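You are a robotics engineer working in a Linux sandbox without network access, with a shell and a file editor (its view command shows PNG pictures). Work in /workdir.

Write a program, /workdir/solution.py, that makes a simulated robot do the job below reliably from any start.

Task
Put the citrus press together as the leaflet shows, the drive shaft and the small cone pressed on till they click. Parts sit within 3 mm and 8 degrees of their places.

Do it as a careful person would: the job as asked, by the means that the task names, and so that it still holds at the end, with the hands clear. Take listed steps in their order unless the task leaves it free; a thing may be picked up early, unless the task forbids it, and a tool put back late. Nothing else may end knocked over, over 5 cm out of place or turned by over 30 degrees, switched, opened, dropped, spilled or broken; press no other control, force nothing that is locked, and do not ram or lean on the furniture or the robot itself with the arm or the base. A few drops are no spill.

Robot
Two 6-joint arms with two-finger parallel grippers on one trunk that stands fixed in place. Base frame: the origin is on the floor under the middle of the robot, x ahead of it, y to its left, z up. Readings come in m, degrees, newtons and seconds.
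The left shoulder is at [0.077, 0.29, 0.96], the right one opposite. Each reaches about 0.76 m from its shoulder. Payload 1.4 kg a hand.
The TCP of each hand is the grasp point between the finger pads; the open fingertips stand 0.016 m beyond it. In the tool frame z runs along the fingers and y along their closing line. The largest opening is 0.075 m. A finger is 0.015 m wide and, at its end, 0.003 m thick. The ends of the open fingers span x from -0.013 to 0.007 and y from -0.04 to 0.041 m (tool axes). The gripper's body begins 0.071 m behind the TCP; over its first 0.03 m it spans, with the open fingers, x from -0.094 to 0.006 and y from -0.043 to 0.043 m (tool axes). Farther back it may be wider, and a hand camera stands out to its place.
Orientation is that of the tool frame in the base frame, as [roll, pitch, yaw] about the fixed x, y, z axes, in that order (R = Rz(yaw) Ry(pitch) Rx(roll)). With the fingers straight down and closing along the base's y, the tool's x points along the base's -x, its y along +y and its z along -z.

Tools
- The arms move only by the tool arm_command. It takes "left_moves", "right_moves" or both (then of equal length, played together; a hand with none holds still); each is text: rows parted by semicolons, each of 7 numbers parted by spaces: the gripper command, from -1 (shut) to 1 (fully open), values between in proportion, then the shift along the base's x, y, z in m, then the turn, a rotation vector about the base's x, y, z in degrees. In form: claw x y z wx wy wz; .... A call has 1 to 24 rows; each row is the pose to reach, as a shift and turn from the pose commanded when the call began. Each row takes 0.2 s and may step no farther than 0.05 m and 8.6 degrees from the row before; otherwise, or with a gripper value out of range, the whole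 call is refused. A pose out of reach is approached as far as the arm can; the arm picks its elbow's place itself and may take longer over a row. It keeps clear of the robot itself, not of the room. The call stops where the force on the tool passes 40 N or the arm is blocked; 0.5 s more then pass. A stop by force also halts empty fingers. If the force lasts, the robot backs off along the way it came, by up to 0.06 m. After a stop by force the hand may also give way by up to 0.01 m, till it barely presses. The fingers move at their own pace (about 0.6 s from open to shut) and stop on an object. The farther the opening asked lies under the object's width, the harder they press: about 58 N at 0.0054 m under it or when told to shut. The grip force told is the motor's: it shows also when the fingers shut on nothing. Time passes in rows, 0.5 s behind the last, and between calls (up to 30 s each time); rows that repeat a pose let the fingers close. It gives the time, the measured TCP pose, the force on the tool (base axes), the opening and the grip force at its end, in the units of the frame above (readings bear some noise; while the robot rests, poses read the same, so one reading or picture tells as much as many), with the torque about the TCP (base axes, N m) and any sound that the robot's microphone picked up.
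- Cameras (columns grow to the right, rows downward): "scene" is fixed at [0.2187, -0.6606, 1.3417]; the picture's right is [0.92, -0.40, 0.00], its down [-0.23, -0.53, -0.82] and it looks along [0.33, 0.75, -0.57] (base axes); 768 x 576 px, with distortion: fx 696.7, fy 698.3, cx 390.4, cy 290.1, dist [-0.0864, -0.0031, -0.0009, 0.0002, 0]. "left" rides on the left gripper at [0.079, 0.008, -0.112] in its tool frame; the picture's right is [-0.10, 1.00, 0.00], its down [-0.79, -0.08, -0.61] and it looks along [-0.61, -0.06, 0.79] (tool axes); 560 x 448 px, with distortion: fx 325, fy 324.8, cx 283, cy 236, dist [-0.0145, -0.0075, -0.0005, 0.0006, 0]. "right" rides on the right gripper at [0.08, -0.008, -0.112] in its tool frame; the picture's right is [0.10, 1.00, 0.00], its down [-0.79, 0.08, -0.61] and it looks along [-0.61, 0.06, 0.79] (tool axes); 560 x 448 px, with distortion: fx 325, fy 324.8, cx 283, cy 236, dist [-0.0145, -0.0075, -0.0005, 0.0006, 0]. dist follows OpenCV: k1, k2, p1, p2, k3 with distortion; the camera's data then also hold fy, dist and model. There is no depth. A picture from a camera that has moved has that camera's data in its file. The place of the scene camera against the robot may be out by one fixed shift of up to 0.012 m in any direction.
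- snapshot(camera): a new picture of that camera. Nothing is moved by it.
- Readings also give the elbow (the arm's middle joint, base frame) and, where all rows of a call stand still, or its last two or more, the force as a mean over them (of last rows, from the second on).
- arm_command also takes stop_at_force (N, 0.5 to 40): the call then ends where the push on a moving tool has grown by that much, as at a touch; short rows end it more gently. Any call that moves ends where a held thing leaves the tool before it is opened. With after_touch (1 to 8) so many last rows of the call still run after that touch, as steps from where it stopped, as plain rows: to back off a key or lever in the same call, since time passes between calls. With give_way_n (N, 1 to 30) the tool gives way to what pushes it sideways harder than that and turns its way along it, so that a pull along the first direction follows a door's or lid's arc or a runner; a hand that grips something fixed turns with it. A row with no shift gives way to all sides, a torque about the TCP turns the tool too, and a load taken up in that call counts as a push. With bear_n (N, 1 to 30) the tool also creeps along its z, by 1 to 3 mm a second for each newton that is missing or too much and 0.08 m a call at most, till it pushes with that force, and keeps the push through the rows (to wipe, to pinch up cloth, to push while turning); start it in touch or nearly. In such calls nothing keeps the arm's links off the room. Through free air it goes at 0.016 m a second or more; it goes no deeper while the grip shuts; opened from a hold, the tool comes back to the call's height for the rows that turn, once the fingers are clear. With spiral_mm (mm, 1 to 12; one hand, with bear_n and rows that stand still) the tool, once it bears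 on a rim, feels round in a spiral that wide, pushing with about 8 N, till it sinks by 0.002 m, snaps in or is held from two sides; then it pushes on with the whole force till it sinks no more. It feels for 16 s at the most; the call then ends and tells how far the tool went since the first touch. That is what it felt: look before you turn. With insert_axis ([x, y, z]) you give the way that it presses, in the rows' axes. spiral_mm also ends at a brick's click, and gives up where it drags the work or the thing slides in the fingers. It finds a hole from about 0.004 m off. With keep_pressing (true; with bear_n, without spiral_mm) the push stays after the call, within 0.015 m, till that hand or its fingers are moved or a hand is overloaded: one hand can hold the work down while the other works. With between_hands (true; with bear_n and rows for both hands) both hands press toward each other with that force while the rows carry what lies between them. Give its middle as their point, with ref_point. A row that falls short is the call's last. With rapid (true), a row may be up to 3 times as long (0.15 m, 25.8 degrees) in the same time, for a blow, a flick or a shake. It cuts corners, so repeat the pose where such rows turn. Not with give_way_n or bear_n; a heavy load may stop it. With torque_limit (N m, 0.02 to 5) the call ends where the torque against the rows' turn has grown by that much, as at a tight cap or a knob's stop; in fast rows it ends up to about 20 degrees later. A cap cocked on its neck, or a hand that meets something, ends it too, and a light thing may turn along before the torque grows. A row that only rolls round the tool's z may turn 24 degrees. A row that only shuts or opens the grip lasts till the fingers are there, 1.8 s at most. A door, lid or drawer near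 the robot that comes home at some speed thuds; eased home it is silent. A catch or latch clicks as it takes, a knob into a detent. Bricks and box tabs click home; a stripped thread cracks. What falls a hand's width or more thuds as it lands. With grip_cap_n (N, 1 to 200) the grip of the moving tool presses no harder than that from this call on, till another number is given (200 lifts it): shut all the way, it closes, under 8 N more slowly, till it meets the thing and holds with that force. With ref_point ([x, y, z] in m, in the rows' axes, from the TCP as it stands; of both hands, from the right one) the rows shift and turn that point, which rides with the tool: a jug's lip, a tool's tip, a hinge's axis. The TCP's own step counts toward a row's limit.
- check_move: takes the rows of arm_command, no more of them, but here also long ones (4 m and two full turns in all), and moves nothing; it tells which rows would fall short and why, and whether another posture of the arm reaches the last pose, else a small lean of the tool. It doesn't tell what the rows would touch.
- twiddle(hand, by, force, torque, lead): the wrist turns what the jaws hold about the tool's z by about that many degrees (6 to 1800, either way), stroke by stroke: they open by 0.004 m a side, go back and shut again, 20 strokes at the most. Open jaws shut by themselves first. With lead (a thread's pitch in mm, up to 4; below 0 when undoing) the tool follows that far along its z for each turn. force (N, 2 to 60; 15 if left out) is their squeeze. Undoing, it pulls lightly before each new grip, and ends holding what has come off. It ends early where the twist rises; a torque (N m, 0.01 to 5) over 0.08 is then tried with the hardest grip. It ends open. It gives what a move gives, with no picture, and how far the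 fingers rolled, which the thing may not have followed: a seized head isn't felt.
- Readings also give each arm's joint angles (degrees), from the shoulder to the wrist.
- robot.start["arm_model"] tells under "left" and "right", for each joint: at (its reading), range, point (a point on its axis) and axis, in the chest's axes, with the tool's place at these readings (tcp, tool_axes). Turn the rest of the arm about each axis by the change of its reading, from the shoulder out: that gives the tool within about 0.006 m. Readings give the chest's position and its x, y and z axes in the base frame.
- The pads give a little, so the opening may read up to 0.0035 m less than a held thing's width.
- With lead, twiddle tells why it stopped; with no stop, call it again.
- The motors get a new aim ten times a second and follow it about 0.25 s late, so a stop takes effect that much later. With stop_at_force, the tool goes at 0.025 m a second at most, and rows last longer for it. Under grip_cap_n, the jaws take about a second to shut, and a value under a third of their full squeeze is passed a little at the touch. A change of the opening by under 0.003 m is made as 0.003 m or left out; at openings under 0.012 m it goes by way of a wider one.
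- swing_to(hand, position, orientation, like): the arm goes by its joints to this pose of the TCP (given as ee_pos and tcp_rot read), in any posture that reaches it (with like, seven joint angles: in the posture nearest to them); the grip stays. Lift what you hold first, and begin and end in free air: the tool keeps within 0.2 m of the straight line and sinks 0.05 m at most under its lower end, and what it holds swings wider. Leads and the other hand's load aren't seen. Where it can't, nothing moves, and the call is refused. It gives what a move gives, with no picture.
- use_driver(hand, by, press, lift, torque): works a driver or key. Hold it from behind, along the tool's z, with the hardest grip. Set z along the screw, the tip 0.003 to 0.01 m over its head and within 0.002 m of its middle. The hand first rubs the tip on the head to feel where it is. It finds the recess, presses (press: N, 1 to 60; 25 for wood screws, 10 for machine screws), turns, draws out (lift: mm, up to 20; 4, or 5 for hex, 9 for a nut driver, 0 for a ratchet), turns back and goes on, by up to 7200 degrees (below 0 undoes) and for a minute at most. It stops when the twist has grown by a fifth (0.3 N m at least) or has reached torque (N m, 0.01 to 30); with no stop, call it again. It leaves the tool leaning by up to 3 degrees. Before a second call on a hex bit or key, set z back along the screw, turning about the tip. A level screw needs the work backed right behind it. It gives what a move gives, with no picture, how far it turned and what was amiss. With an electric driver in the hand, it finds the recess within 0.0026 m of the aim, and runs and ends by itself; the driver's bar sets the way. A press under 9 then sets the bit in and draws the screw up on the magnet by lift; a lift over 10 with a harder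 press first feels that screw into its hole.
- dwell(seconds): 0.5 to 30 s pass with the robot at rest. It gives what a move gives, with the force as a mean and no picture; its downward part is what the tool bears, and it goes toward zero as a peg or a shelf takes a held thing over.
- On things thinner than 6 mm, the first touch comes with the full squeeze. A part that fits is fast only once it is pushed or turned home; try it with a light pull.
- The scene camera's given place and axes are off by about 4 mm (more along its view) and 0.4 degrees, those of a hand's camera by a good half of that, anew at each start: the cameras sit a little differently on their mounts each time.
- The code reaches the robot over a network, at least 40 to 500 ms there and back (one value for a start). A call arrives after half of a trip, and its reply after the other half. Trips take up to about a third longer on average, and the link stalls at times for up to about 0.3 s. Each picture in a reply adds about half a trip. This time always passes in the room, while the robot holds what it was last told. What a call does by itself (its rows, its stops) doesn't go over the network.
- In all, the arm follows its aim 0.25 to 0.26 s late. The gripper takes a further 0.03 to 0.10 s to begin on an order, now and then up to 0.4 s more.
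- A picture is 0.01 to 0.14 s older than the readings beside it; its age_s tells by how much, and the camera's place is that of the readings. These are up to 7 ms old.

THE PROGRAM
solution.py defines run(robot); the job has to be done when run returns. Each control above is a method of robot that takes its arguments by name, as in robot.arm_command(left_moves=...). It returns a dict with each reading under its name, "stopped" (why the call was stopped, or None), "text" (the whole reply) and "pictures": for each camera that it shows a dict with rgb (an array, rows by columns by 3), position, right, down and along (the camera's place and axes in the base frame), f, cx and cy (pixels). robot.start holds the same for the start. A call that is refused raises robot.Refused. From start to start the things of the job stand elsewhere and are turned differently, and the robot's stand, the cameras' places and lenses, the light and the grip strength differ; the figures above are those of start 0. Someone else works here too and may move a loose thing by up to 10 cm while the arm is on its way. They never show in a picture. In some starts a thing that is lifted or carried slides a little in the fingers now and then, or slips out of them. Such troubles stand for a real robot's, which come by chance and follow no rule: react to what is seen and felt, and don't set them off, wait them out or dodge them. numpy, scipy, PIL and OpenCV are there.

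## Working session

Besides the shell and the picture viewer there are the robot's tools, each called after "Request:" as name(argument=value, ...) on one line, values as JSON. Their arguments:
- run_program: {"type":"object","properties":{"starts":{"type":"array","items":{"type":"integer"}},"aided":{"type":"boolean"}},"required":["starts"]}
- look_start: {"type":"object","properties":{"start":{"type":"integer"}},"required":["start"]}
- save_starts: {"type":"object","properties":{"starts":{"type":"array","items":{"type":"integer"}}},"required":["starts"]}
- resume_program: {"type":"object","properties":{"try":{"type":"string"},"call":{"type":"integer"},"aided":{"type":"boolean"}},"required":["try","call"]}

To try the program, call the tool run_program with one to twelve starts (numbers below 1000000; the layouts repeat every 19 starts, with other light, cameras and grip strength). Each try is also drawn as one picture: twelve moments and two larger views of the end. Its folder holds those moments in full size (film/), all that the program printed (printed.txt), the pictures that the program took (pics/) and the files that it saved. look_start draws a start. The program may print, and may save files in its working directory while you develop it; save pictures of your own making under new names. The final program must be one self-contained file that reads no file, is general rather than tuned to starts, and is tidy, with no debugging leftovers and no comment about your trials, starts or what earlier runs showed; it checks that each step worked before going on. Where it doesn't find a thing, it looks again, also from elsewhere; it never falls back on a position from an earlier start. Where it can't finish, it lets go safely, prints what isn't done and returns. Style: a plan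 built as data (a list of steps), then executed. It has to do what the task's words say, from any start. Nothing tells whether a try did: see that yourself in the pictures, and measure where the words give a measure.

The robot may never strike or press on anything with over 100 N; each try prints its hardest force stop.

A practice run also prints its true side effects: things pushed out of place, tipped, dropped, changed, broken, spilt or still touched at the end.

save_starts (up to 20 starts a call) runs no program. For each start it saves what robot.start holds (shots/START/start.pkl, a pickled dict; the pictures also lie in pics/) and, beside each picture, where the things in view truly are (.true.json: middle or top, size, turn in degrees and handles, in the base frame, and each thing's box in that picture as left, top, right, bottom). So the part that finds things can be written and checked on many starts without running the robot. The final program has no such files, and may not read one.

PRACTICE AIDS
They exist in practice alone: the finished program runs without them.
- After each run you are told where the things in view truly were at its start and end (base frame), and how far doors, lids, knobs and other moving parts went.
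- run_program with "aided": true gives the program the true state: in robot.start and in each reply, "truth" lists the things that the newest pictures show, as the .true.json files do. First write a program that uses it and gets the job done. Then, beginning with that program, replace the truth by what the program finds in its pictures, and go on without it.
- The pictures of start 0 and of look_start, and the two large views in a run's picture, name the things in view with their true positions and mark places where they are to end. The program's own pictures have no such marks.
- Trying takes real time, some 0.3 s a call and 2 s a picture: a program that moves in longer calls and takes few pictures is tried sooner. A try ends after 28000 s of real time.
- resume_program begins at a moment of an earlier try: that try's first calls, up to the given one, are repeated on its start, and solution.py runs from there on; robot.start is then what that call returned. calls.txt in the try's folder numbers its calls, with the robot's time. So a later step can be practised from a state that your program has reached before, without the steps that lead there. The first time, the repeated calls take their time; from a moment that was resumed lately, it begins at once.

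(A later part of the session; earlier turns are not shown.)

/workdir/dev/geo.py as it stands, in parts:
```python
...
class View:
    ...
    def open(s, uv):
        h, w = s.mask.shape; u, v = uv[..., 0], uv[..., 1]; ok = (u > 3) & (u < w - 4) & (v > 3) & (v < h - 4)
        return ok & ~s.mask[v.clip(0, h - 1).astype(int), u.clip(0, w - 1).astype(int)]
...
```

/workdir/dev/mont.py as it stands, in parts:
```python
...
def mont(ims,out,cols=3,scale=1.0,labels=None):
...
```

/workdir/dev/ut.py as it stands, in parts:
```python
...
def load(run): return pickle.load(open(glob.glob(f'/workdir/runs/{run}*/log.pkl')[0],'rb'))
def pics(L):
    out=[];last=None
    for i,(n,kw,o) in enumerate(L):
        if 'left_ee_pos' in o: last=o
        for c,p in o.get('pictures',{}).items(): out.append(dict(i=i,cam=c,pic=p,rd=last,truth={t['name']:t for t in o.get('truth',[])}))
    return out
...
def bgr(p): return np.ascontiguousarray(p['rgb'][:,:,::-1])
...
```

View /workdir/tmp/a.png

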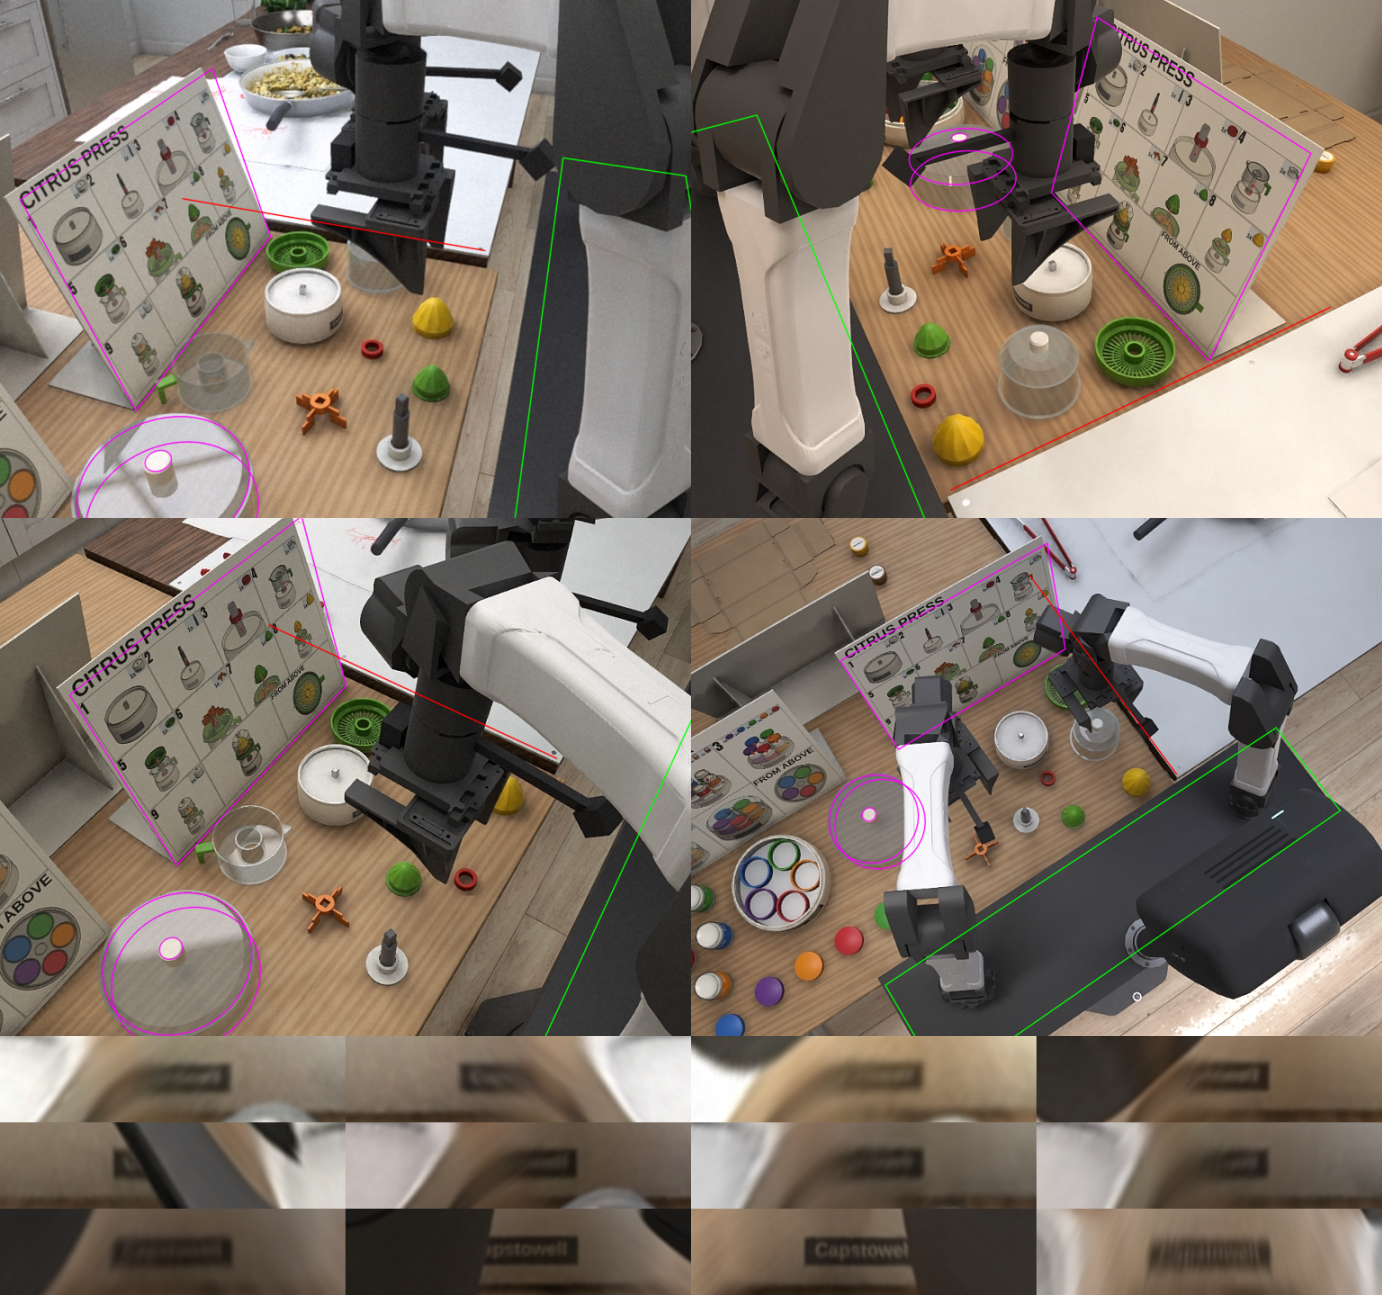

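```bash
cd /workdir; ls; ls dev tmp runs; wc -l dev/*.py
```

```text
dev
pics
runs
shots
solution.py
start0
tmp
dev:
ba.py
cal.py
e1.py
e2.py
e3.py
geo.py
kin0.py
lib0.py
mont.py
shapes.py
ut.py

runs:
002_start17
003_start2
004_start12
005_start10

tmp:
a.png
b.png
c.py
col.py
f.py
f2.py
f3.py
f4.py
g.py
g2.py
g3.py
g4.py
h.py
k.py
leaf0.png
m.py
o.py
sc0.png
sc1.png
sc2.png
sc3.png
sc4.png
scenes.pkl
views.pkl
views2.pkl
views3.pkl
   58 dev/ba.py
   51 dev/cal.py
   25 dev/e1.py
   49 dev/e2.py
   23 dev/e3.py
   99 dev/geo.py
   30 dev/kin0.py
   39 dev/lib0.py
   15 dev/mont.py
   13 dev/shapes.py
   24 dev/ut.py
  426 total
```

```bash
cd /workdir; cat dev/lib0.py dev/kin0.py dev/e3.py dev/ut.py dev/mont.py
```

```text
import pickle, time, os
import numpy as np
from scipy.spatial.transform import Rotation as Rot
np.set_printoptions(precision=4, suppress=True, linewidth=200)
DOWN = np.diag([-1.0, 1.0, -1.0])
LOG = []
def rz(d): return Rot.from_euler('z', d, degrees=True).as_matrix()
def ry(d): return Rot.from_euler('y', d, degrees=True).as_matrix()
def rx(d): return Rot.from_euler('x', d, degrees=True).as_matrix()
class Bot:
    def __init__(s, robot):
        s.r = robot; s.last = robot.start; s.grip = {'left': 1.0, 'right': 1.0}
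        LOG.append(('start', {}, robot.start))
    def call(s, name, **kw):
        out = getattr(s.r, name)(**kw)
        LOG.append((name, kw, out))
        if 'left_ee_pos' in out: s.last = out
        return out
    def pose(s, h):
        return np.array(s.last[h + '_ee_pos']), Rot.from_euler('xyz', s.last[h + '_tcp_rot'], degrees=True).as_matrix()
    def shift(s, h, d, w=(0, 0, 0), step=0.03, hold=1, grip=None, **kw):
        d = np.array(d, float); w = np.array(w, float)
        if grip is not None: s.grip[h] = grip
        n = int(max(1, np.ceil(np.linalg.norm(d) / step), np.ceil(np.linalg.norm(w) / 7.5)))
        n = min(n, 24 - hold)
        fr = [(i + 1) / n for i in range(n)] + [1] * hold
        rows = '; '.join(' '.join('%.5f' % v for v in [s.grip[h], *(d * f), *(w * f)]) for f in fr)
        return s.call('arm_command', **{h + '_moves': rows}, **kw)
    def goto(s, h, p, R, it=1, **kw):
        for _ in range(it):
            p0, R0 = s.pose(h)
            o = s.shift(h, np.array(p) - p0, Rot.from_matrix(R @ R0.T).as_rotvec(degrees=True), **kw)
        return o
    def err(s, h, p, R):
        p0, R0 = s.pose(h)
        return (p0 - p) * 1000, Rot.from_matrix(R0 @ R.T).as_rotvec(degrees=True)
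    def snap(s, c): return s.call('snapshot', camera=c)
def save(name='log.pkl'):
    pickle.dump(LOG, open(name, 'wb'))
SIDE = {'left': 1.0, 'right': -1.0}
LOW = np.array([-148, -88, 2, -88, 2, -118.0]); HIGH = np.array([173, 118, 175, 88, 178, 118.0])
def tool(yaw, lean): return rz(yaw) @ ry(-lean) @ DOWN
def fk(h, q):
    s = SIDE[h]
    R = rz(-s * q[0]); p = np.array([0.06, 0.3 * s, 0.96]) + R @ [0.02, 0, 0]
    R = R @ ry(q[1]); p = p + R @ [0, 0, 0.264]
    R = R @ ry(q[2] - 90); p = p + R @ [0.245, 0, 0.06]
    R = R @ ry(q[3] - 90); p = p + R @ [0, 0, -0.074]
    R = R @ rx(s * (q[4] - 90)) @ rz(s * q[5]); p = p + R @ [-0.044, 0, -0.1663]
    return p, R @ DOWN
def ik(h, p, R):
    s = SIDE[h]; F = R @ DOWN
    w = p - F @ [-0.044, 0, -0.1663] - [0.06, 0.3 * s, 0.96]
    a = np.degrees(np.arctan2(w[1], w[0])); G = rz(-a) @ F
    pitch = np.degrees(np.arctan2(G[0, 2], G[2, 2])); roll = -np.degrees(np.arcsin(G[1, 2])); spin = np.degrees(np.arctan2(G[1, 0], G[1, 1]))
    r = np.hypot(w[0], w[1]) - 0.02 + 0.074 * np.sin(np.radians(pitch)); z = w[2] + 0.074 * np.cos(np.radians(pitch))
    l1, l2 = 0.264, np.hypot(0.245, 0.06); d = np.hypot(r, z)
    c = (d * d - l1 * l1 - l2 * l2) / (2 * l1 * l2)
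    if c > 1: return None
    bend = np.arccos(c)
    q2 = np.degrees(np.arctan2(r, z) - np.arctan2(l2 * np.sin(bend), l1 + l2 * c))
    q3 = np.degrees(bend + np.arctan2(0.06, 0.245))
    q = np.array([-s * a, q2, q3, pitch + 180 - q2 - q3, 90 + s * roll, s * spin])
    return q if (q > LOW + 2).all() and (q < HIGH - 2).all() else None
CAM = np.array([0.079, 0, -0.112])
def view(target, dist, yaw, lean, off):
    """Tool pose whose camera sees target at dist, off degrees from the vertical."""
    R = tool(yaw, lean); d = rz(yaw) @ [np.sin(np.radians(off)), 0, -np.cos(np.radians(off))]
    return np.array(target) - dist * d - R @ CAM, R
def run(robot):
    b = Bot(robot)
    T = {t['name']: t for t in robot.start['truth']}
    h = 'right'
    try:
        b.goto('left', [0.25, 0.45, 0.97], tool(30, 10))
        c = np.array(T['citrus press base']['centre']); az = np.degrees(np.arctan2(c[1] + 0.3, c[0] - 0.06))
        p, R = view(c, 0.23, az, 20, 40); print(p, ik(h, p, R))
        b.goto(h, p + [0, 0, 0.02], R); b.goto(h, p, R, hold=2)
        b.snap(h); b.snap(h); b.call('dwell', seconds=1); b.snap(h)
        for ax in (rz(az)[:, 1], rz(az)[:, 0], np.array([0, 0, 1.0])):
            for k, s in enumerate([1] * 4 + [-1] * 8 + [1] * 6 + [-1] * 2):
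                b.shift(h, ax * s * 0.002, hold=2); b.snap(h)
        for g in (0.6, 0.2, -0.2, -0.6, -1):
            b.shift(h, [0, 0, 0], grip=g, hold=4); b.snap(h)
        b.snap('scene')
        b.shift(h, [0, 0, 0], grip=1, hold=4)
        b.goto(h, [0.3, -0.45, 0.92], tool(-20, 20), hold=3); b.snap(h); b.snap('scene')
        for g in (0.5, 0, -0.5, -1):
            b.shift(h, [0, 0, 0], grip=g, hold=4); b.snap(h)
        b.snap('scene')
    finally:
        save()
import pickle,cv2,numpy as np,sys,glob,json
from scipy.spatial.transform import Rotation as Rot
from scipy.optimize import least_squares
np.set_printoptions(precision=4, suppress=True, linewidth=200)
sys.path.insert(0,'/workdir/dev')
from mont import mont
def load(run): return pickle.load(open(glob.glob(f'/workdir/runs/{run}*/log.pkl')[0],'rb'))
def pics(L):
    out=[];last=None
    for i,(n,kw,o) in enumerate(L):
        if 'left_ee_pos' in o: last=o
        for c,p in o.get('pictures',{}).items(): out.append(dict(i=i,cam=c,pic=p,rd=last,truth={t['name']:t for t in o.get('truth',[])}))
    return out
def camRt(p):
    R=np.array([p['right'],p['down'],p['along']]).T; u,_,v=np.linalg.svd(R); return u@v,np.array(p['position'])
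def proj(p,X,Rt=None):
    R,t=Rt or camRt(p); q=(np.asarray(X)-t)@R; x=q[...,0]/q[...,2]; y=q[...,1]/q[...,2]
    k1,k2,p1,p2,k3=p['dist']; r2=x*x+y*y; s=1+k1*r2+k2*r2*r2
    return np.stack([p['f']*(x*s+2*p1*x*y+p2*(r2+2*x*x))+p['cx'],p['fy']*(y*s+p1*(r2+2*y*y)+2*p2*x*y)+p['cy']],-1)
def circ(c,r,z,n=90):
    a=np.linspace(0,2*np.pi,n); return np.stack([c[0]+r*np.cos(a),c[1]+r*np.sin(a),z+0*a],1)
def bgr(p): return np.ascontiguousarray(p['rgb'][:,:,::-1])
def line(im,uv,col=(255,0,255),s=1):
    if np.abs(uv).max()<1e4: cv2.polylines(im,[np.int32(((uv+.5)*s-.5)*16)],False,col,1,cv2.LINE_AA,4)
import sys,cv2,numpy as np,os
def mont(ims,out,cols=3,scale=1.0,labels=None):
    ims=[cv2.imread(i) if isinstance(i,str) else i for i in ims]
    ims=[cv2.resize(i,None,fx=scale,fy=scale,interpolation=cv2.INTER_CUBIC if scale>1 else cv2.INTER_AREA) for i in ims]
    h=max(i.shape[0] for i in ims);w=max(i.shape[1] for i in ims)
    rows=(len(ims)+cols-1)//cols
    M=np.zeros((rows*h,cols*w,3),np.uint8)
    for k,i in enumerate(ims):
        y,x=k//cols*h,k%cols*w
        M[y:y+i.shape[0],x:x+i.shape[1]]=i
        if labels: cv2.putText(M,str(labels[k]),(x+4,y+16),0,0.5,(0,255,255),1,cv2.LINE_AA)
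    cv2.imwrite(out,M)
if __name__=='__main__':
    out,cols,scale=sys.argv[1],int(sys.argv[2]),float(sys.argv[3])
    mont(sys.argv[4:],out,cols,scale,[os.path.basename(a) for a in sys.argv[4:]])
```

```bash
cd /workdir; cat dev/geo.py dev/shapes.py dev/cal.py
```

```text
import numpy as np, cv2
from scipy.spatial.transform import Rotation as Rot
def rz(d):
    c, s = np.cos(np.radians(d)), np.sin(np.radians(d)); return np.array([[c, -s, 0], [s, c, 0], [0, 0, 1]])
class Shape:
    """profile rows (r,z,crease weight,outline weight of the next segment); boxes (x0,x1,half y,z0,z1,yaw,weight)"""
    def __init__(s, profile, boxes=(), clear=False):
        p = np.array(profile, float); s.rz = p[:, :2] / 1000; s.crease = p[:, 2]; s.outline = p[:, 3]; s.clear = clear
        d = np.diff(s.rz, axis=0); s.normal = np.c_[d[:, 1], -d[:, 0]] / np.linalg.norm(d, axis=1)[:, None]
        s.boxes = [(rz(a), np.array([x0 + x1, 0, z0 + z1]) / 2000, np.array([x1 - x0, 2 * y, z1 - z0]) / 2000, w) for x0, x1, y, z0, z1, a, w in boxes]
    def edges(s, eye, step):
        X, T, W, G = [], [], [], []
        for i in np.nonzero(s.crease)[0]:
            r, z = s.rz[i]; n = int(np.clip(2 * np.pi * r / step, 12, 90)); a = np.arange(n) * 2 * np.pi / n
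            X.append(np.c_[r * np.cos(a), r * np.sin(a), np.full(n, z)]); T.append(np.c_[-np.sin(a), np.cos(a), 0 * a]); W.append(np.full(n, s.crease[i])); G.append(np.full(n, i))
        rho, phi = np.hypot(eye[0], eye[1]), np.arctan2(eye[1], eye[0])
        for i in np.nonzero(s.outline)[0]:
            (r0, z0), (r1, z1), (nr, nz) = s.rz[i], s.rz[i + 1], s.normal[i]
            c = (r0 - nz * (eye[2] - z0) / nr) / rho
            if abs(c) >= 1: continue
            n = int(np.clip(np.hypot(r1 - r0, z1 - z0) / step, 1, 20)); f = (np.arange(n) + 0.5)[:, None] / n
            for a in (phi + np.arccos(c), phi - np.arccos(c)):
                A, B = np.array([r0 * np.cos(a), r0 * np.sin(a), z0]), np.array([r1 * np.cos(a), r1 * np.sin(a), z1])
                X.append(A + f * (B - A)); T.append(np.tile((B - A) / np.linalg.norm(B - A), (n, 1))); W.append(np.full(n, s.outline[i])); G.append(np.full(n, 100 + i))
        for b, (R, c, h, w) in enumerate(s.boxes):
            if not w: continue
            for k in range(3):
                n = int(np.clip(2 * h[k] / step * 1.5, 1, 16))
                if h[k] < 0.002: continue
                for u, v in ((1, 1), (1, -1), (-1, 1), (-1, -1)):
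                    P = np.zeros((n, 3)); P[:, k] = (np.arange(n) + 1) / (n + 1) * 2 - 1; P[:, (k + 1) % 3] = u; P[:, (k + 2) % 3] = v
                    X.append((c + P * h) @ R.T); T.append(np.tile(R[:, k], (n, 1))); W.append(np.full(n, w)); G.append(np.full(n, 200 + b))
        return [np.concatenate(v) for v in (X, T, W, G)]
    def hides(s, X, eye, gap=0.0006):
        D = eye - X; D = D / np.linalg.norm(D, axis=1)[:, None]; hit = np.zeros(len(X), bool)
        if s.clear: return hit
        xx, xd, dd = (X[:, :2] ** 2).sum(1), (X[:, :2] * D[:, :2]).sum(1), (D[:, :2] ** 2).sum(1)
        P = s.rz - 0.0002 * np.r_[s.normal[:1], s.normal[:-1] + s.normal[1:], s.normal[-1:]].clip(-1, 1)
        with np.errstate(all='ignore'):
            for (r0, z0), (r1, z1), nz in zip(P[:-1], P[1:], s.normal[:, 1]):
                if abs(nz) > 0.999:
                    t = (z0 - X[:, 2]) / D[:, 2]; r2 = xx + 2 * t * xd + t * t * dd
                    hit |= (t > gap) & (r2 > min(r0, r1) ** 2) & (r2 < max(r0, r1) ** 2)
                    continue
                k = (r1 - r0) / (z1 - z0); e, g = r0 + k * (X[:, 2] - z0), k * D[:, 2]
                a, b, c = dd - g * g, xd - e * g, xx - e * e; root = np.sqrt(b * b - a * c)
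                for t in ((-b + root) / a, (-b - root) / a):
                    z = X[:, 2] + t * D[:, 2]; hit |= (t > gap) & (z > min(z0, z1)) & (z < max(z0, z1))
            for R, c, h, _ in s.boxes:
                o, d = X @ R - c, D @ R; t0, t1 = (0.0002 - h - o) / d, (h - 0.0002 - o) / d
                hit |= np.minimum(t0, t1).max(1).clip(0) < np.maximum(t0, t1).min(1)
        return hit
class View:
    def __init__(s, pic):
        s.pic = pic; s.rgb = pic['rgb']; s.img = cv2.GaussianBlur(s.rgb.astype(np.float32), (0, 0), 0.6)
        s.R = Rot.from_matrix(np.array([pic['right'], pic['down'], pic['along']]).T).as_matrix(); s.t = np.array(pic['position'], float)
        s.mask = np.zeros(s.rgb.shape[:2], bool)
    def pixel(s, X):
        q = (X - s.t) @ s.R; z = np.maximum(q[..., 2], 1e-3); x, y = q[..., 0] / z, q[..., 1] / z
        k1, k2, p1, p2 = s.pic['dist'][:4]; r2 = np.minimum(x * x + y * y, 2); g = 1 + k1 * r2 + k2 * r2 * r2
        return np.stack([s.pic['f'] * (x * g + 2 * p1 * x * y + p2 * (r2 + 2 * x * x)) + s.pic['cx'], s.pic['fy'] * (y * g + p1 * (r2 + 2 * y * y) + 2 * p2 * x * y) + s.pic['cy']], -1)
    def open(s, uv):
        h, w = s.mask.shape; u, v = uv[..., 0], uv[..., 1]; ok = (u > 3) & (u < w - 4) & (v > 3) & (v < h - 4)
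        return ok & ~s.mask[v.clip(0, h - 1).astype(int), u.clip(0, w - 1).astype(int)]
    def sample(s, uv):
        m = uv.reshape(len(uv), -1, 2).astype(np.float32)
        return cv2.remap(s.img, m[..., 0], m[..., 1], cv2.INTER_CUBIC, borderMode=cv2.BORDER_REPLICATE).reshape(*uv.shape[:-1], 3)
def outline(view, name, scene, px=4):
    shape, R, t = scene[name]; d = np.linalg.norm(view.t - t)
    X, T, W, G = shape.edges((view.t - t) @ R, px * d / view.pic['f']); Xw = X @ R.T + t
    uv = view.pixel(Xw); ok = view.open(uv)
    if ok.sum() < 8: return None
    X, T, W, G, Xw = X[ok], T[ok], W[ok], G[ok], Xw[ok]; ok = np.ones(len(X), bool)
    for sh, R2, t2 in scene.values(): ok &= ~sh.hides((Xw - t2) @ R2, (view.t - t2) @ R2)
    if ok.sum() < 8: return None
    X, T, W, G, Xw = X[ok], T[ok], W[ok], G[ok], Xw[ok]
    uv = view.pixel(Xw); tan = view.pixel(Xw + 1e-4 * T @ R.T) - uv; tan /= np.linalg.norm(tan, axis=1)[:, None] + 1e-12
    return dict(X=X, W=W, G=G, uv=uv, n=np.c_[-tan[:, 1], tan[:, 0]])
def peaks(view, o, reach):
    k = np.arange(-reach - 1, reach + 1.1, 0.5); n = o['n']; tan = np.c_[n[:, 1], -n[:, 0]]
    P = sum(view.sample(o['uv'][:, None] + k[:, None] * n[:, None] + a * tan[:, None]) for a in (-1, 0, 1)) / 3
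    g = np.linalg.norm(P[:, 2:] - P[:, :-2], axis=2); k = k[2:-2]
    a, b, c = g[:, :-2], g[:, 1:-1], g[:, 2:]
    top = (b > a) & (b >= c)
    return k + np.where(top, 0.25 * (a - c) / np.minimum(a - 2 * b + c, -1e-6), 0), np.where(top, b * b / (b * b + 64), 0) * np.sqrt(b / g.max(1, keepdims=True).clip(1e-6))
def match(pos, strength, at, sigma):
    w = strength * np.exp(-0.5 * ((pos - at[:, None]) / sigma) ** 2); tot = w.sum(1)
    return (w * pos).sum(1) / (tot + 1e-9) - at, tot / (tot + 0.15)
def slope(view, Xw, n):
    uv = view.pixel(Xw); return np.stack([((view.pixel(Xw + 1e-5 * e) - uv) * n).sum(1) * 1e5 for e in np.eye(3)], 1)
def shift_map(view, o, reach):
    if not hasattr(view, 'gx'):
        im = cv2.GaussianBlur(view.img, (0, 0), 0.7); view.gx, view.gy = cv2.Sobel(im, -1, 1, 0) / 8, cv2.Sobel(im, -1, 0, 1) / 8
    h, w = view.mask.shape; k = np.arange(-reach, reach + 1); S = np.zeros((len(k), len(k)))
    for (u, v), n, wt in zip(np.rint(o['uv']).astype(int), o['n'], o['W']):
        ix = np.ix_((v + k).clip(0, h - 1), (u + k).clip(0, w - 1)); gx, gy = view.gx[ix], view.gy[ix]
        a = ((gx * n[0] + gy * n[1]) ** 2).sum(2); b = ((gx * n[1] - gy * n[0]) ** 2).sum(2)
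        S += wt * a / (a + 4 * b + 36) * ~view.mask[ix]
    return S / o['W'].sum()
from geo import Shape
SH = {
 'citrus press base': Shape([(51,0,0,0),(55,6,1,1),(55.2,40,0,1),(53.3,50,0,1),(53,57,1,0),(50.3,57,1,0),(48.8,55,1,0),(48.8,50,1,0),(0,50,0,0)], [(-4,4,4,50,63,0,1)]),
 'seal ring': Shape([(15,0.8,1,1),(15,10.2,1,0),(9.6,10.2,1,0),(9.6,0.8,1,0)]),
 'drive shaft': Shape([(0,0,0,0),(9,0,1,1),(9,66.2,1,0),(0,66.2,0,0)], [(-5,5,5,66.2,90.2,0,1)]),
 'shaft holder': Shape([(26,0,1,1),(26,5,1,0),(13.8,5,1,1),(13.8,22,1,0),(10.4,22,1,0),(10.4,5,0,0)]),
 'small cone': Shape([(24.5,0.3,1,0),(24.5,2.6,1,0),(21,2.8,1,1),(21,13.5,1,.3),(16,23,0,.3),(9,33,0,.3),(2.4,38,0,0),(0,38,0,0)]),
 'large cone': Shape([(29,0,1,1),(29,12,1,.3),(23.5,26,0,.3),(13.7,41,0,.3),(2.8,49.5,0,0),(0,49.5,0,0)]),
 'pulp wiper': Shape([(0,15,0,0),(12,15,1,1),(12,27,1,0),(0,27,0,0)], [b for a in (0,90,180,270) for b in ((12,27,1.4,15,24,a,1),(14.6,37,1.4,0,15,a,1))]+[(-5.3,5.3,5.3,26.9,27,0,1)]),
 'juice jug': Shape([(18.5,0,0,0),(48,0,0,0),(48,3.5,1,1),(48,51.6,1,0),(45.3,51.6,1,0),(45.3,3.5,1,0),(18.6,3.5,0,1),(18.6,44,1,0),(15.6,44,1,0),(15.6,3.5,1,0)], [(49,71,7,42,49.5,0,1),(65.3,71,7,13,42,0,1)], clear=True),
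 'pulp strainer': Shape([(43.5,0,1,0),(44.5,7,0,0),(51,7,1,1),(51,23.5,1,0),(48,23.5,1,0),(48,10,1,0),(40.5,10,1,0),(40.5,3,0,0),(13.2,3,1,1),(13.2,18,1,0),(9.6,18,1,0),(9.6,0,0,0)]),
 'dust cover': Shape([(45,0,1,0),(47,9,0,0),(51.5,10.5,1,0),(47.2,10.5,1,1),(47.2,62,1,1),(35,78,1,0),(11,78,1,1),(11,92.2,1,0),(9.3,94.2,1,0),(0,94.2,0,0)], clear=True),
}
from ut import *
from geo import *
from shapes import SH
import ut
def handmask(P,h):
    m=np.median([q['pic']['rgb'].max(2) for q in P if q['cam']==h],0)<75
    m=cv2.morphologyEx(m.astype(np.uint8),cv2.MORPH_CLOSE,np.ones((15,15)))
    return cv2.dilate(m,np.ones((9,9)))>0
def scene_of(T):
    return {n:(SH[n],rz(t['yaw']),np.array([*t['centre'][:2],0.745 if n=='drive shaft' else 0.74])-(rz(t['yaw'])@[0.005,0,0] if n=='juice jug' else 0)) for n,t in T.items() if n in SH}
def move(v,d):
    v.t=v.t+d[:3]; v.R=Rot.from_rotvec(d[3:]).as_matrix()@v.R
def coarse(v,sc,reach=28):
    A=[];b=[]
    for n in sc:
        o=outline(v,n,sc,6)
        if o is None or len(o['X'])<20: continue
        S=shift_map(v,o,reach); j,i=np.unravel_index(S.argmax(),S.shape)
        if S.max()<0.25: continue
        X=(o['X'].mean(0)@sc[n][1].T+sc[n][2])[None]
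        for nn,d in (([1,0],i-reach),([0,1],j-reach)):
            g=slope(v,X,np.array([nn]))[0]; A.append(-np.r_[g,np.cross(X[0]-v.t,g)]); b.append(d)
    if not A: return
    A=np.array(A);b=np.array(b,float);w=np.ones(len(b))
    for s in (12,8,5,3,3,3):
        d=np.linalg.solve(A.T@(A*w[:,None])/4+np.diag(1/np.array([.008]*3+[.05]*3)**2),A.T@(w*b)/4); r=(b-A@d).reshape(-1,2); w=np.repeat(1/(1+(r**2).sum(1)/s**2)**2,2)
    move(v,d)
def rows(v,sc,reach,sigma):
    for n in sc:
        o=outline(v,n,sc)
        if o is None: continue
        pos,st=peaks(v,o,reach); r,w=match(pos,st,np.zeros(len(pos)),sigma)
        Xw=o['X']@sc[n][1].T+sc[n][2]; g=slope(v,Xw,o['n'])
        yield n,o,r,w*o['W'],g,Xw
def fine(v,sc,sig=(3,3,2,2,1.5,1.5,1,1,1,1)):
    for s in sig:
        H=np.diag(1/np.array([.004]*3+[.02]*3)**2);B=np.zeros(6)
        for n,o,r,w,g,Xw in rows(v,sc,int(2.5*s+1),s):
            J=-np.c_[g,np.cross(Xw-v.t,g)]; H+=J.T@(J*w[:,None])/s**2; B+=J.T@(w*r)/s**2
        move(v,np.linalg.solve(H,B))
def draw(v,sc,name=None,size=500,zoom=None):
    if name is None: M=np.array([[1.,0,0],[0,1,0]]);dim=v.rgb.shape[1::-1]
    else:
        o=outline(v,name,sc); lo,hi=o['uv'].min(0),o['uv'].max(0); c=(lo+hi)/2; k=zoom or size/((hi-lo).max()+14); k*=-1 if v.rgb.shape[0]<500 else 1
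        M=np.array([[k,0,size/2-k*c[0]],[0,k,size/2-k*c[1]]]);dim=(size,size)
    im=cv2.warpAffine(np.ascontiguousarray(v.rgb[:,:,::-1]),M,dim,flags=cv2.INTER_CUBIC)
    for n in sc:
        o=outline(v,n,sc)
        if o is None: continue
        for p in o['uv']@M[:,:2].T+M[:,2]: cv2.circle(im,tuple(np.int32(p*16)),16 if name else 8,(255,0,255) if n!='seal ring' else (255,255,0),-1,cv2.LINE_AA,4)
    return im
```

View /workdir/start0/pics/000_scene.png

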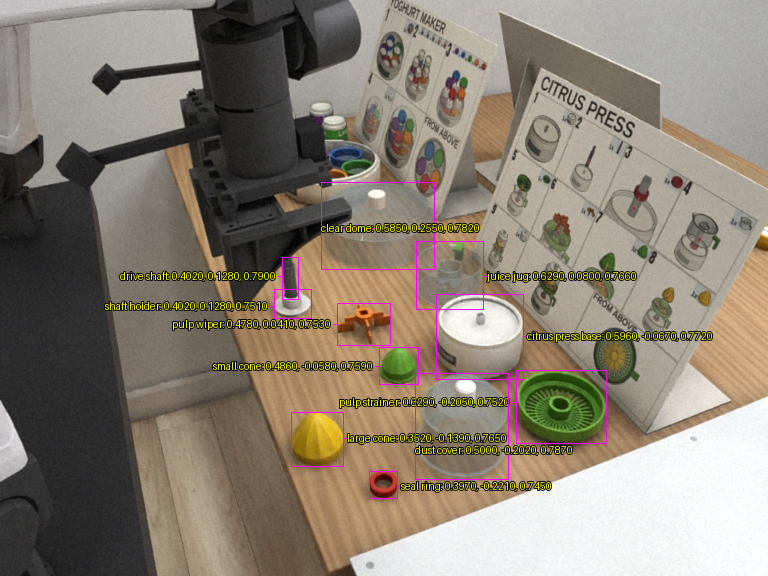

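View /workdir/tmp/leaf0.png

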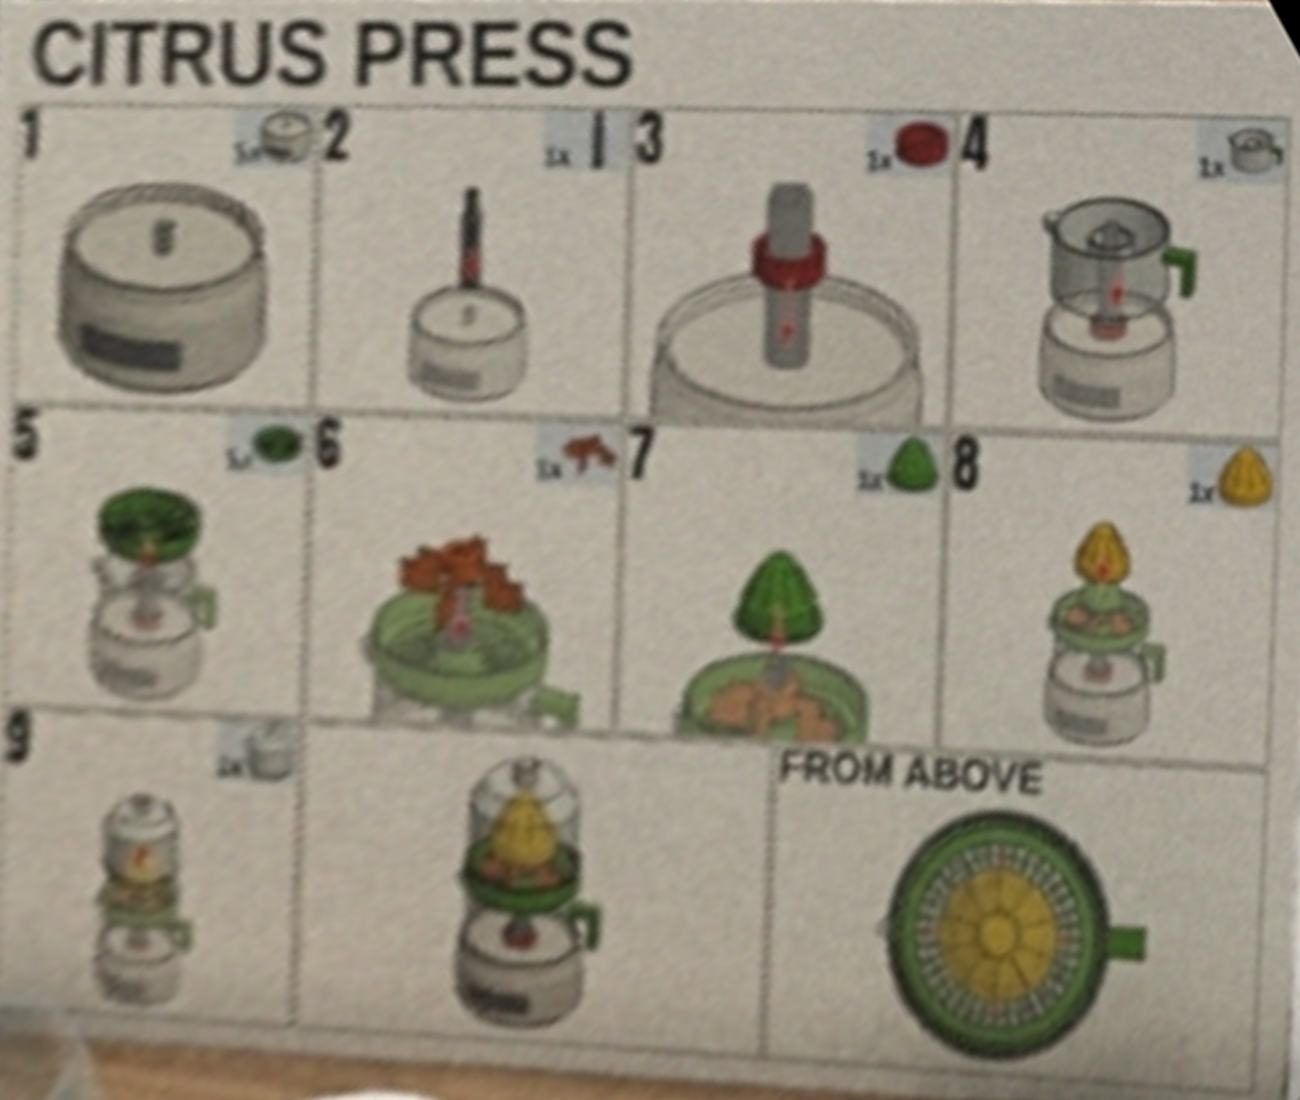

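```bash
cd /workdir; cat > tmp/m1.py <<'E'
import sys; sys.path.insert(0,'dev')
from ut import *
P=pics(load('003'))
print(len(P),[ (k,p['cam']) for k,p in enumerate(P)])
mont([bgr(p['pic']) for p in P if p['cam']!='scene'][:12],'tmp/a.png',4,0.75)
E
python tmp/m1.py; python - <<'E'
import pickle,json
for s in range(19):
    T={}
    import glob
    for f in glob.glob(f'/workdir/shots/{s}/pics/*.true.json'):
        d=json.load(open(f))
        for t in (d if isinstance(d,list) else d.get('things',d.get('truth',[]))): T[t['name']]=t
    print(s,' '.join('%s(%.2f,%.2f)'%(n.split()[-1][:3]+n[0],*T[n]['centre'][:2]) for n in ['citrus press base','drive shaft','seal ring','juice jug','pulp strainer','pulp wiper','small cone','large cone','dust cover','clear dome'] if n in T))
E
```

```text
15 [(0, 'scene'), (1, 'right'), (2, 'left'), (3, 'scene'), (4, 'right'), (5, 'right'), (6, 'right'), (7, 'right'), (8, 'right'), (9, 'right'), (10, 'right'), (11, 'right'), (12, 'right'), (13, 'right'), (14, 'scene')]
0 basc(0.60,-0.07) shad(0.40,0.13) rins(0.40,-0.22) jugj(0.63,0.08) strp(0.63,-0.20) wipp(0.48,0.04) cons(0.49,-0.06) conl(0.35,-0.14) covd(0.50,-0.20) domc(0.58,0.26)
1 basc(0.49,0.03) shad(0.31,0.17) rins(0.27,0.26) jugj(0.53,0.18) strp(0.53,-0.12) wipp(0.39,0.20) cons(0.37,0.06) conl(0.30,-0.07) covd(0.41,-0.11) domc(0.48,0.35)
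2 basc(0.46,-0.08) shad(0.27,0.11) rins(0.35,-0.05) jugj(0.53,0.08) strp(0.53,-0.22) wipp(0.38,0.08) cons(0.26,-0.01) conl(0.28,-0.13) covd(0.39,-0.22) domc(0.48,0.26)
3 basc(0.50,-0.03) shad(0.34,0.17) rins(0.44,0.18) jugj(0.58,0.13) strp(0.58,-0.16) wipp(0.44,0.10) cons(0.33,-0.06) conl(0.34,-0.16) covd(0.45,-0.16) domc(0.54,0.30)
4 basc(0.52,0.03) shad(0.32,0.10) rins(0.31,0.17) jugj(0.58,0.18) strp(0.56,-0.11) wipp(0.43,0.16) cons(0.32,-0.10) conl(0.40,0.02) covd(0.44,-0.12) domc(0.54,0.35)
5 basc(0.49,-0.12) shad(0.26,-0.06) rins(0.28,-0.15) jugj(0.53,0.03) strp(0.53,-0.26) wipp(0.38,0.03) cons(0.31,0.14) conl(0.36,-0.09) covd(0.38,-0.25)
6 basc(0.50,-0.08) shad(0.28,0.05) rins(0.36,-0.09) jugj(0.53,0.08) strp(0.52,-0.21) wipp(0.38,0.06) cons(0.26,-0.05) conl(0.28,-0.18) covd(0.40,-0.21) domc(0.48,0.26)
7 basc(0.43,-0.02) shad(0.23,0.07) rins(0.21,-0.10) jugj(0.48,0.13) strp(0.47,-0.17) wipp(0.34,0.10) cons(0.25,-0.03) conl(0.22,-0.18) covd(0.34,-0.16) domc(0.43,0.30)
8 basc(0.37,-0.08) shad(0.22,0.12) rins(0.18,0.05) jugj(0.48,0.08) strp(0.47,-0.22) wipp(0.31,0.08) cons(0.22,-0.22) conl(0.22,-0.10) covd(0.33,-0.21) domc(0.43,0.26)
9 basc(0.53,0.03) shad(0.34,0.20) rins(0.31,0.05) jugj(0.58,0.18) strp(0.57,-0.10) wipp(0.44,0.19) cons(0.38,0.09) conl(0.33,-0.11) covd(0.45,-0.10) domc(0.54,0.35)
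10 basc(0.51,-0.09) shad(0.36,0.07) rins(0.35,0.16) jugj(0.58,0.08) strp(0.58,-0.21) wipp(0.45,0.08) cons(0.36,-0.04) conl(0.33,-0.16) covd(0.44,-0.22) domc(0.54,0.26)
11 basc(0.60,-0.03) shad(0.41,0.11) rins(0.33,0.18) jugj(0.63,0.13) strp(0.61,-0.17) wipp(0.41,0.24) cons(0.48,-0.17) conl(0.37,-0.07) covd(0.47,-0.05) domc(0.58,0.30)
12 basc(0.55,0.02) shad(0.38,0.21) rins(0.37,-0.07) jugj(0.63,0.18) strp(0.62,-0.12) wipp(0.48,0.20) cons(0.37,0.11) conl(0.42,-0.00) covd(0.49,-0.12) domc(0.58,0.35)
13 basc(0.42,-0.03) shad(0.28,0.05) rins(0.33,-0.03) jugj(0.48,0.13) strp(0.47,-0.18) wipp(0.27,0.16) cons(0.23,-0.03) conl(0.22,-0.18) covd(0.35,-0.16) domc(0.43,0.30)
14 basc(0.41,0.09) shad(0.25,0.19) rins(0.26,0.32) jugj(0.48,0.23) strp(0.47,-0.05) wipp(0.34,0.20) cons(0.29,0.07) conl(0.22,-0.05) covd(0.33,-0.06) domc(0.43,0.41)
15 basc(0.48,-0.12) shad(0.29,0.01) rins(0.31,-0.08) jugj(0.53,0.03) strp(0.53,-0.26) wipp(0.39,-0.01) cons(0.35,-0.16) conl(0.28,-0.27) covd(0.40,-0.26) domc(0.48,0.20)
16 basc(0.52,0.04) shad(0.36,0.17) rins(0.32,0.25) jugj(0.58,0.18) strp(0.52,-0.11) wipp(0.45,0.18) cons(0.41,0.08) conl(0.32,0.00) covd(0.37,-0.10) domc(0.54,0.35)
17 basc(0.40,-0.04) shad(0.27,0.15) rins(0.50,-0.05) jugj(0.53,0.13) strp(0.53,-0.19) wipp(0.36,0.15) cons(0.28,0.04) conl(0.28,-0.17) covd(0.40,-0.16) domc(0.48,0.30)
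18 basc(0.43,-0.09) shad(0.24,0.09) rins(0.25,-0.15) jugj(0.48,0.08) strp(0.48,-0.21) wipp(0.34,0.04) cons(0.27,-0.08) conl(0.24,-0.23) covd(0.35,-0.22) domc(0.43,0.26)
```

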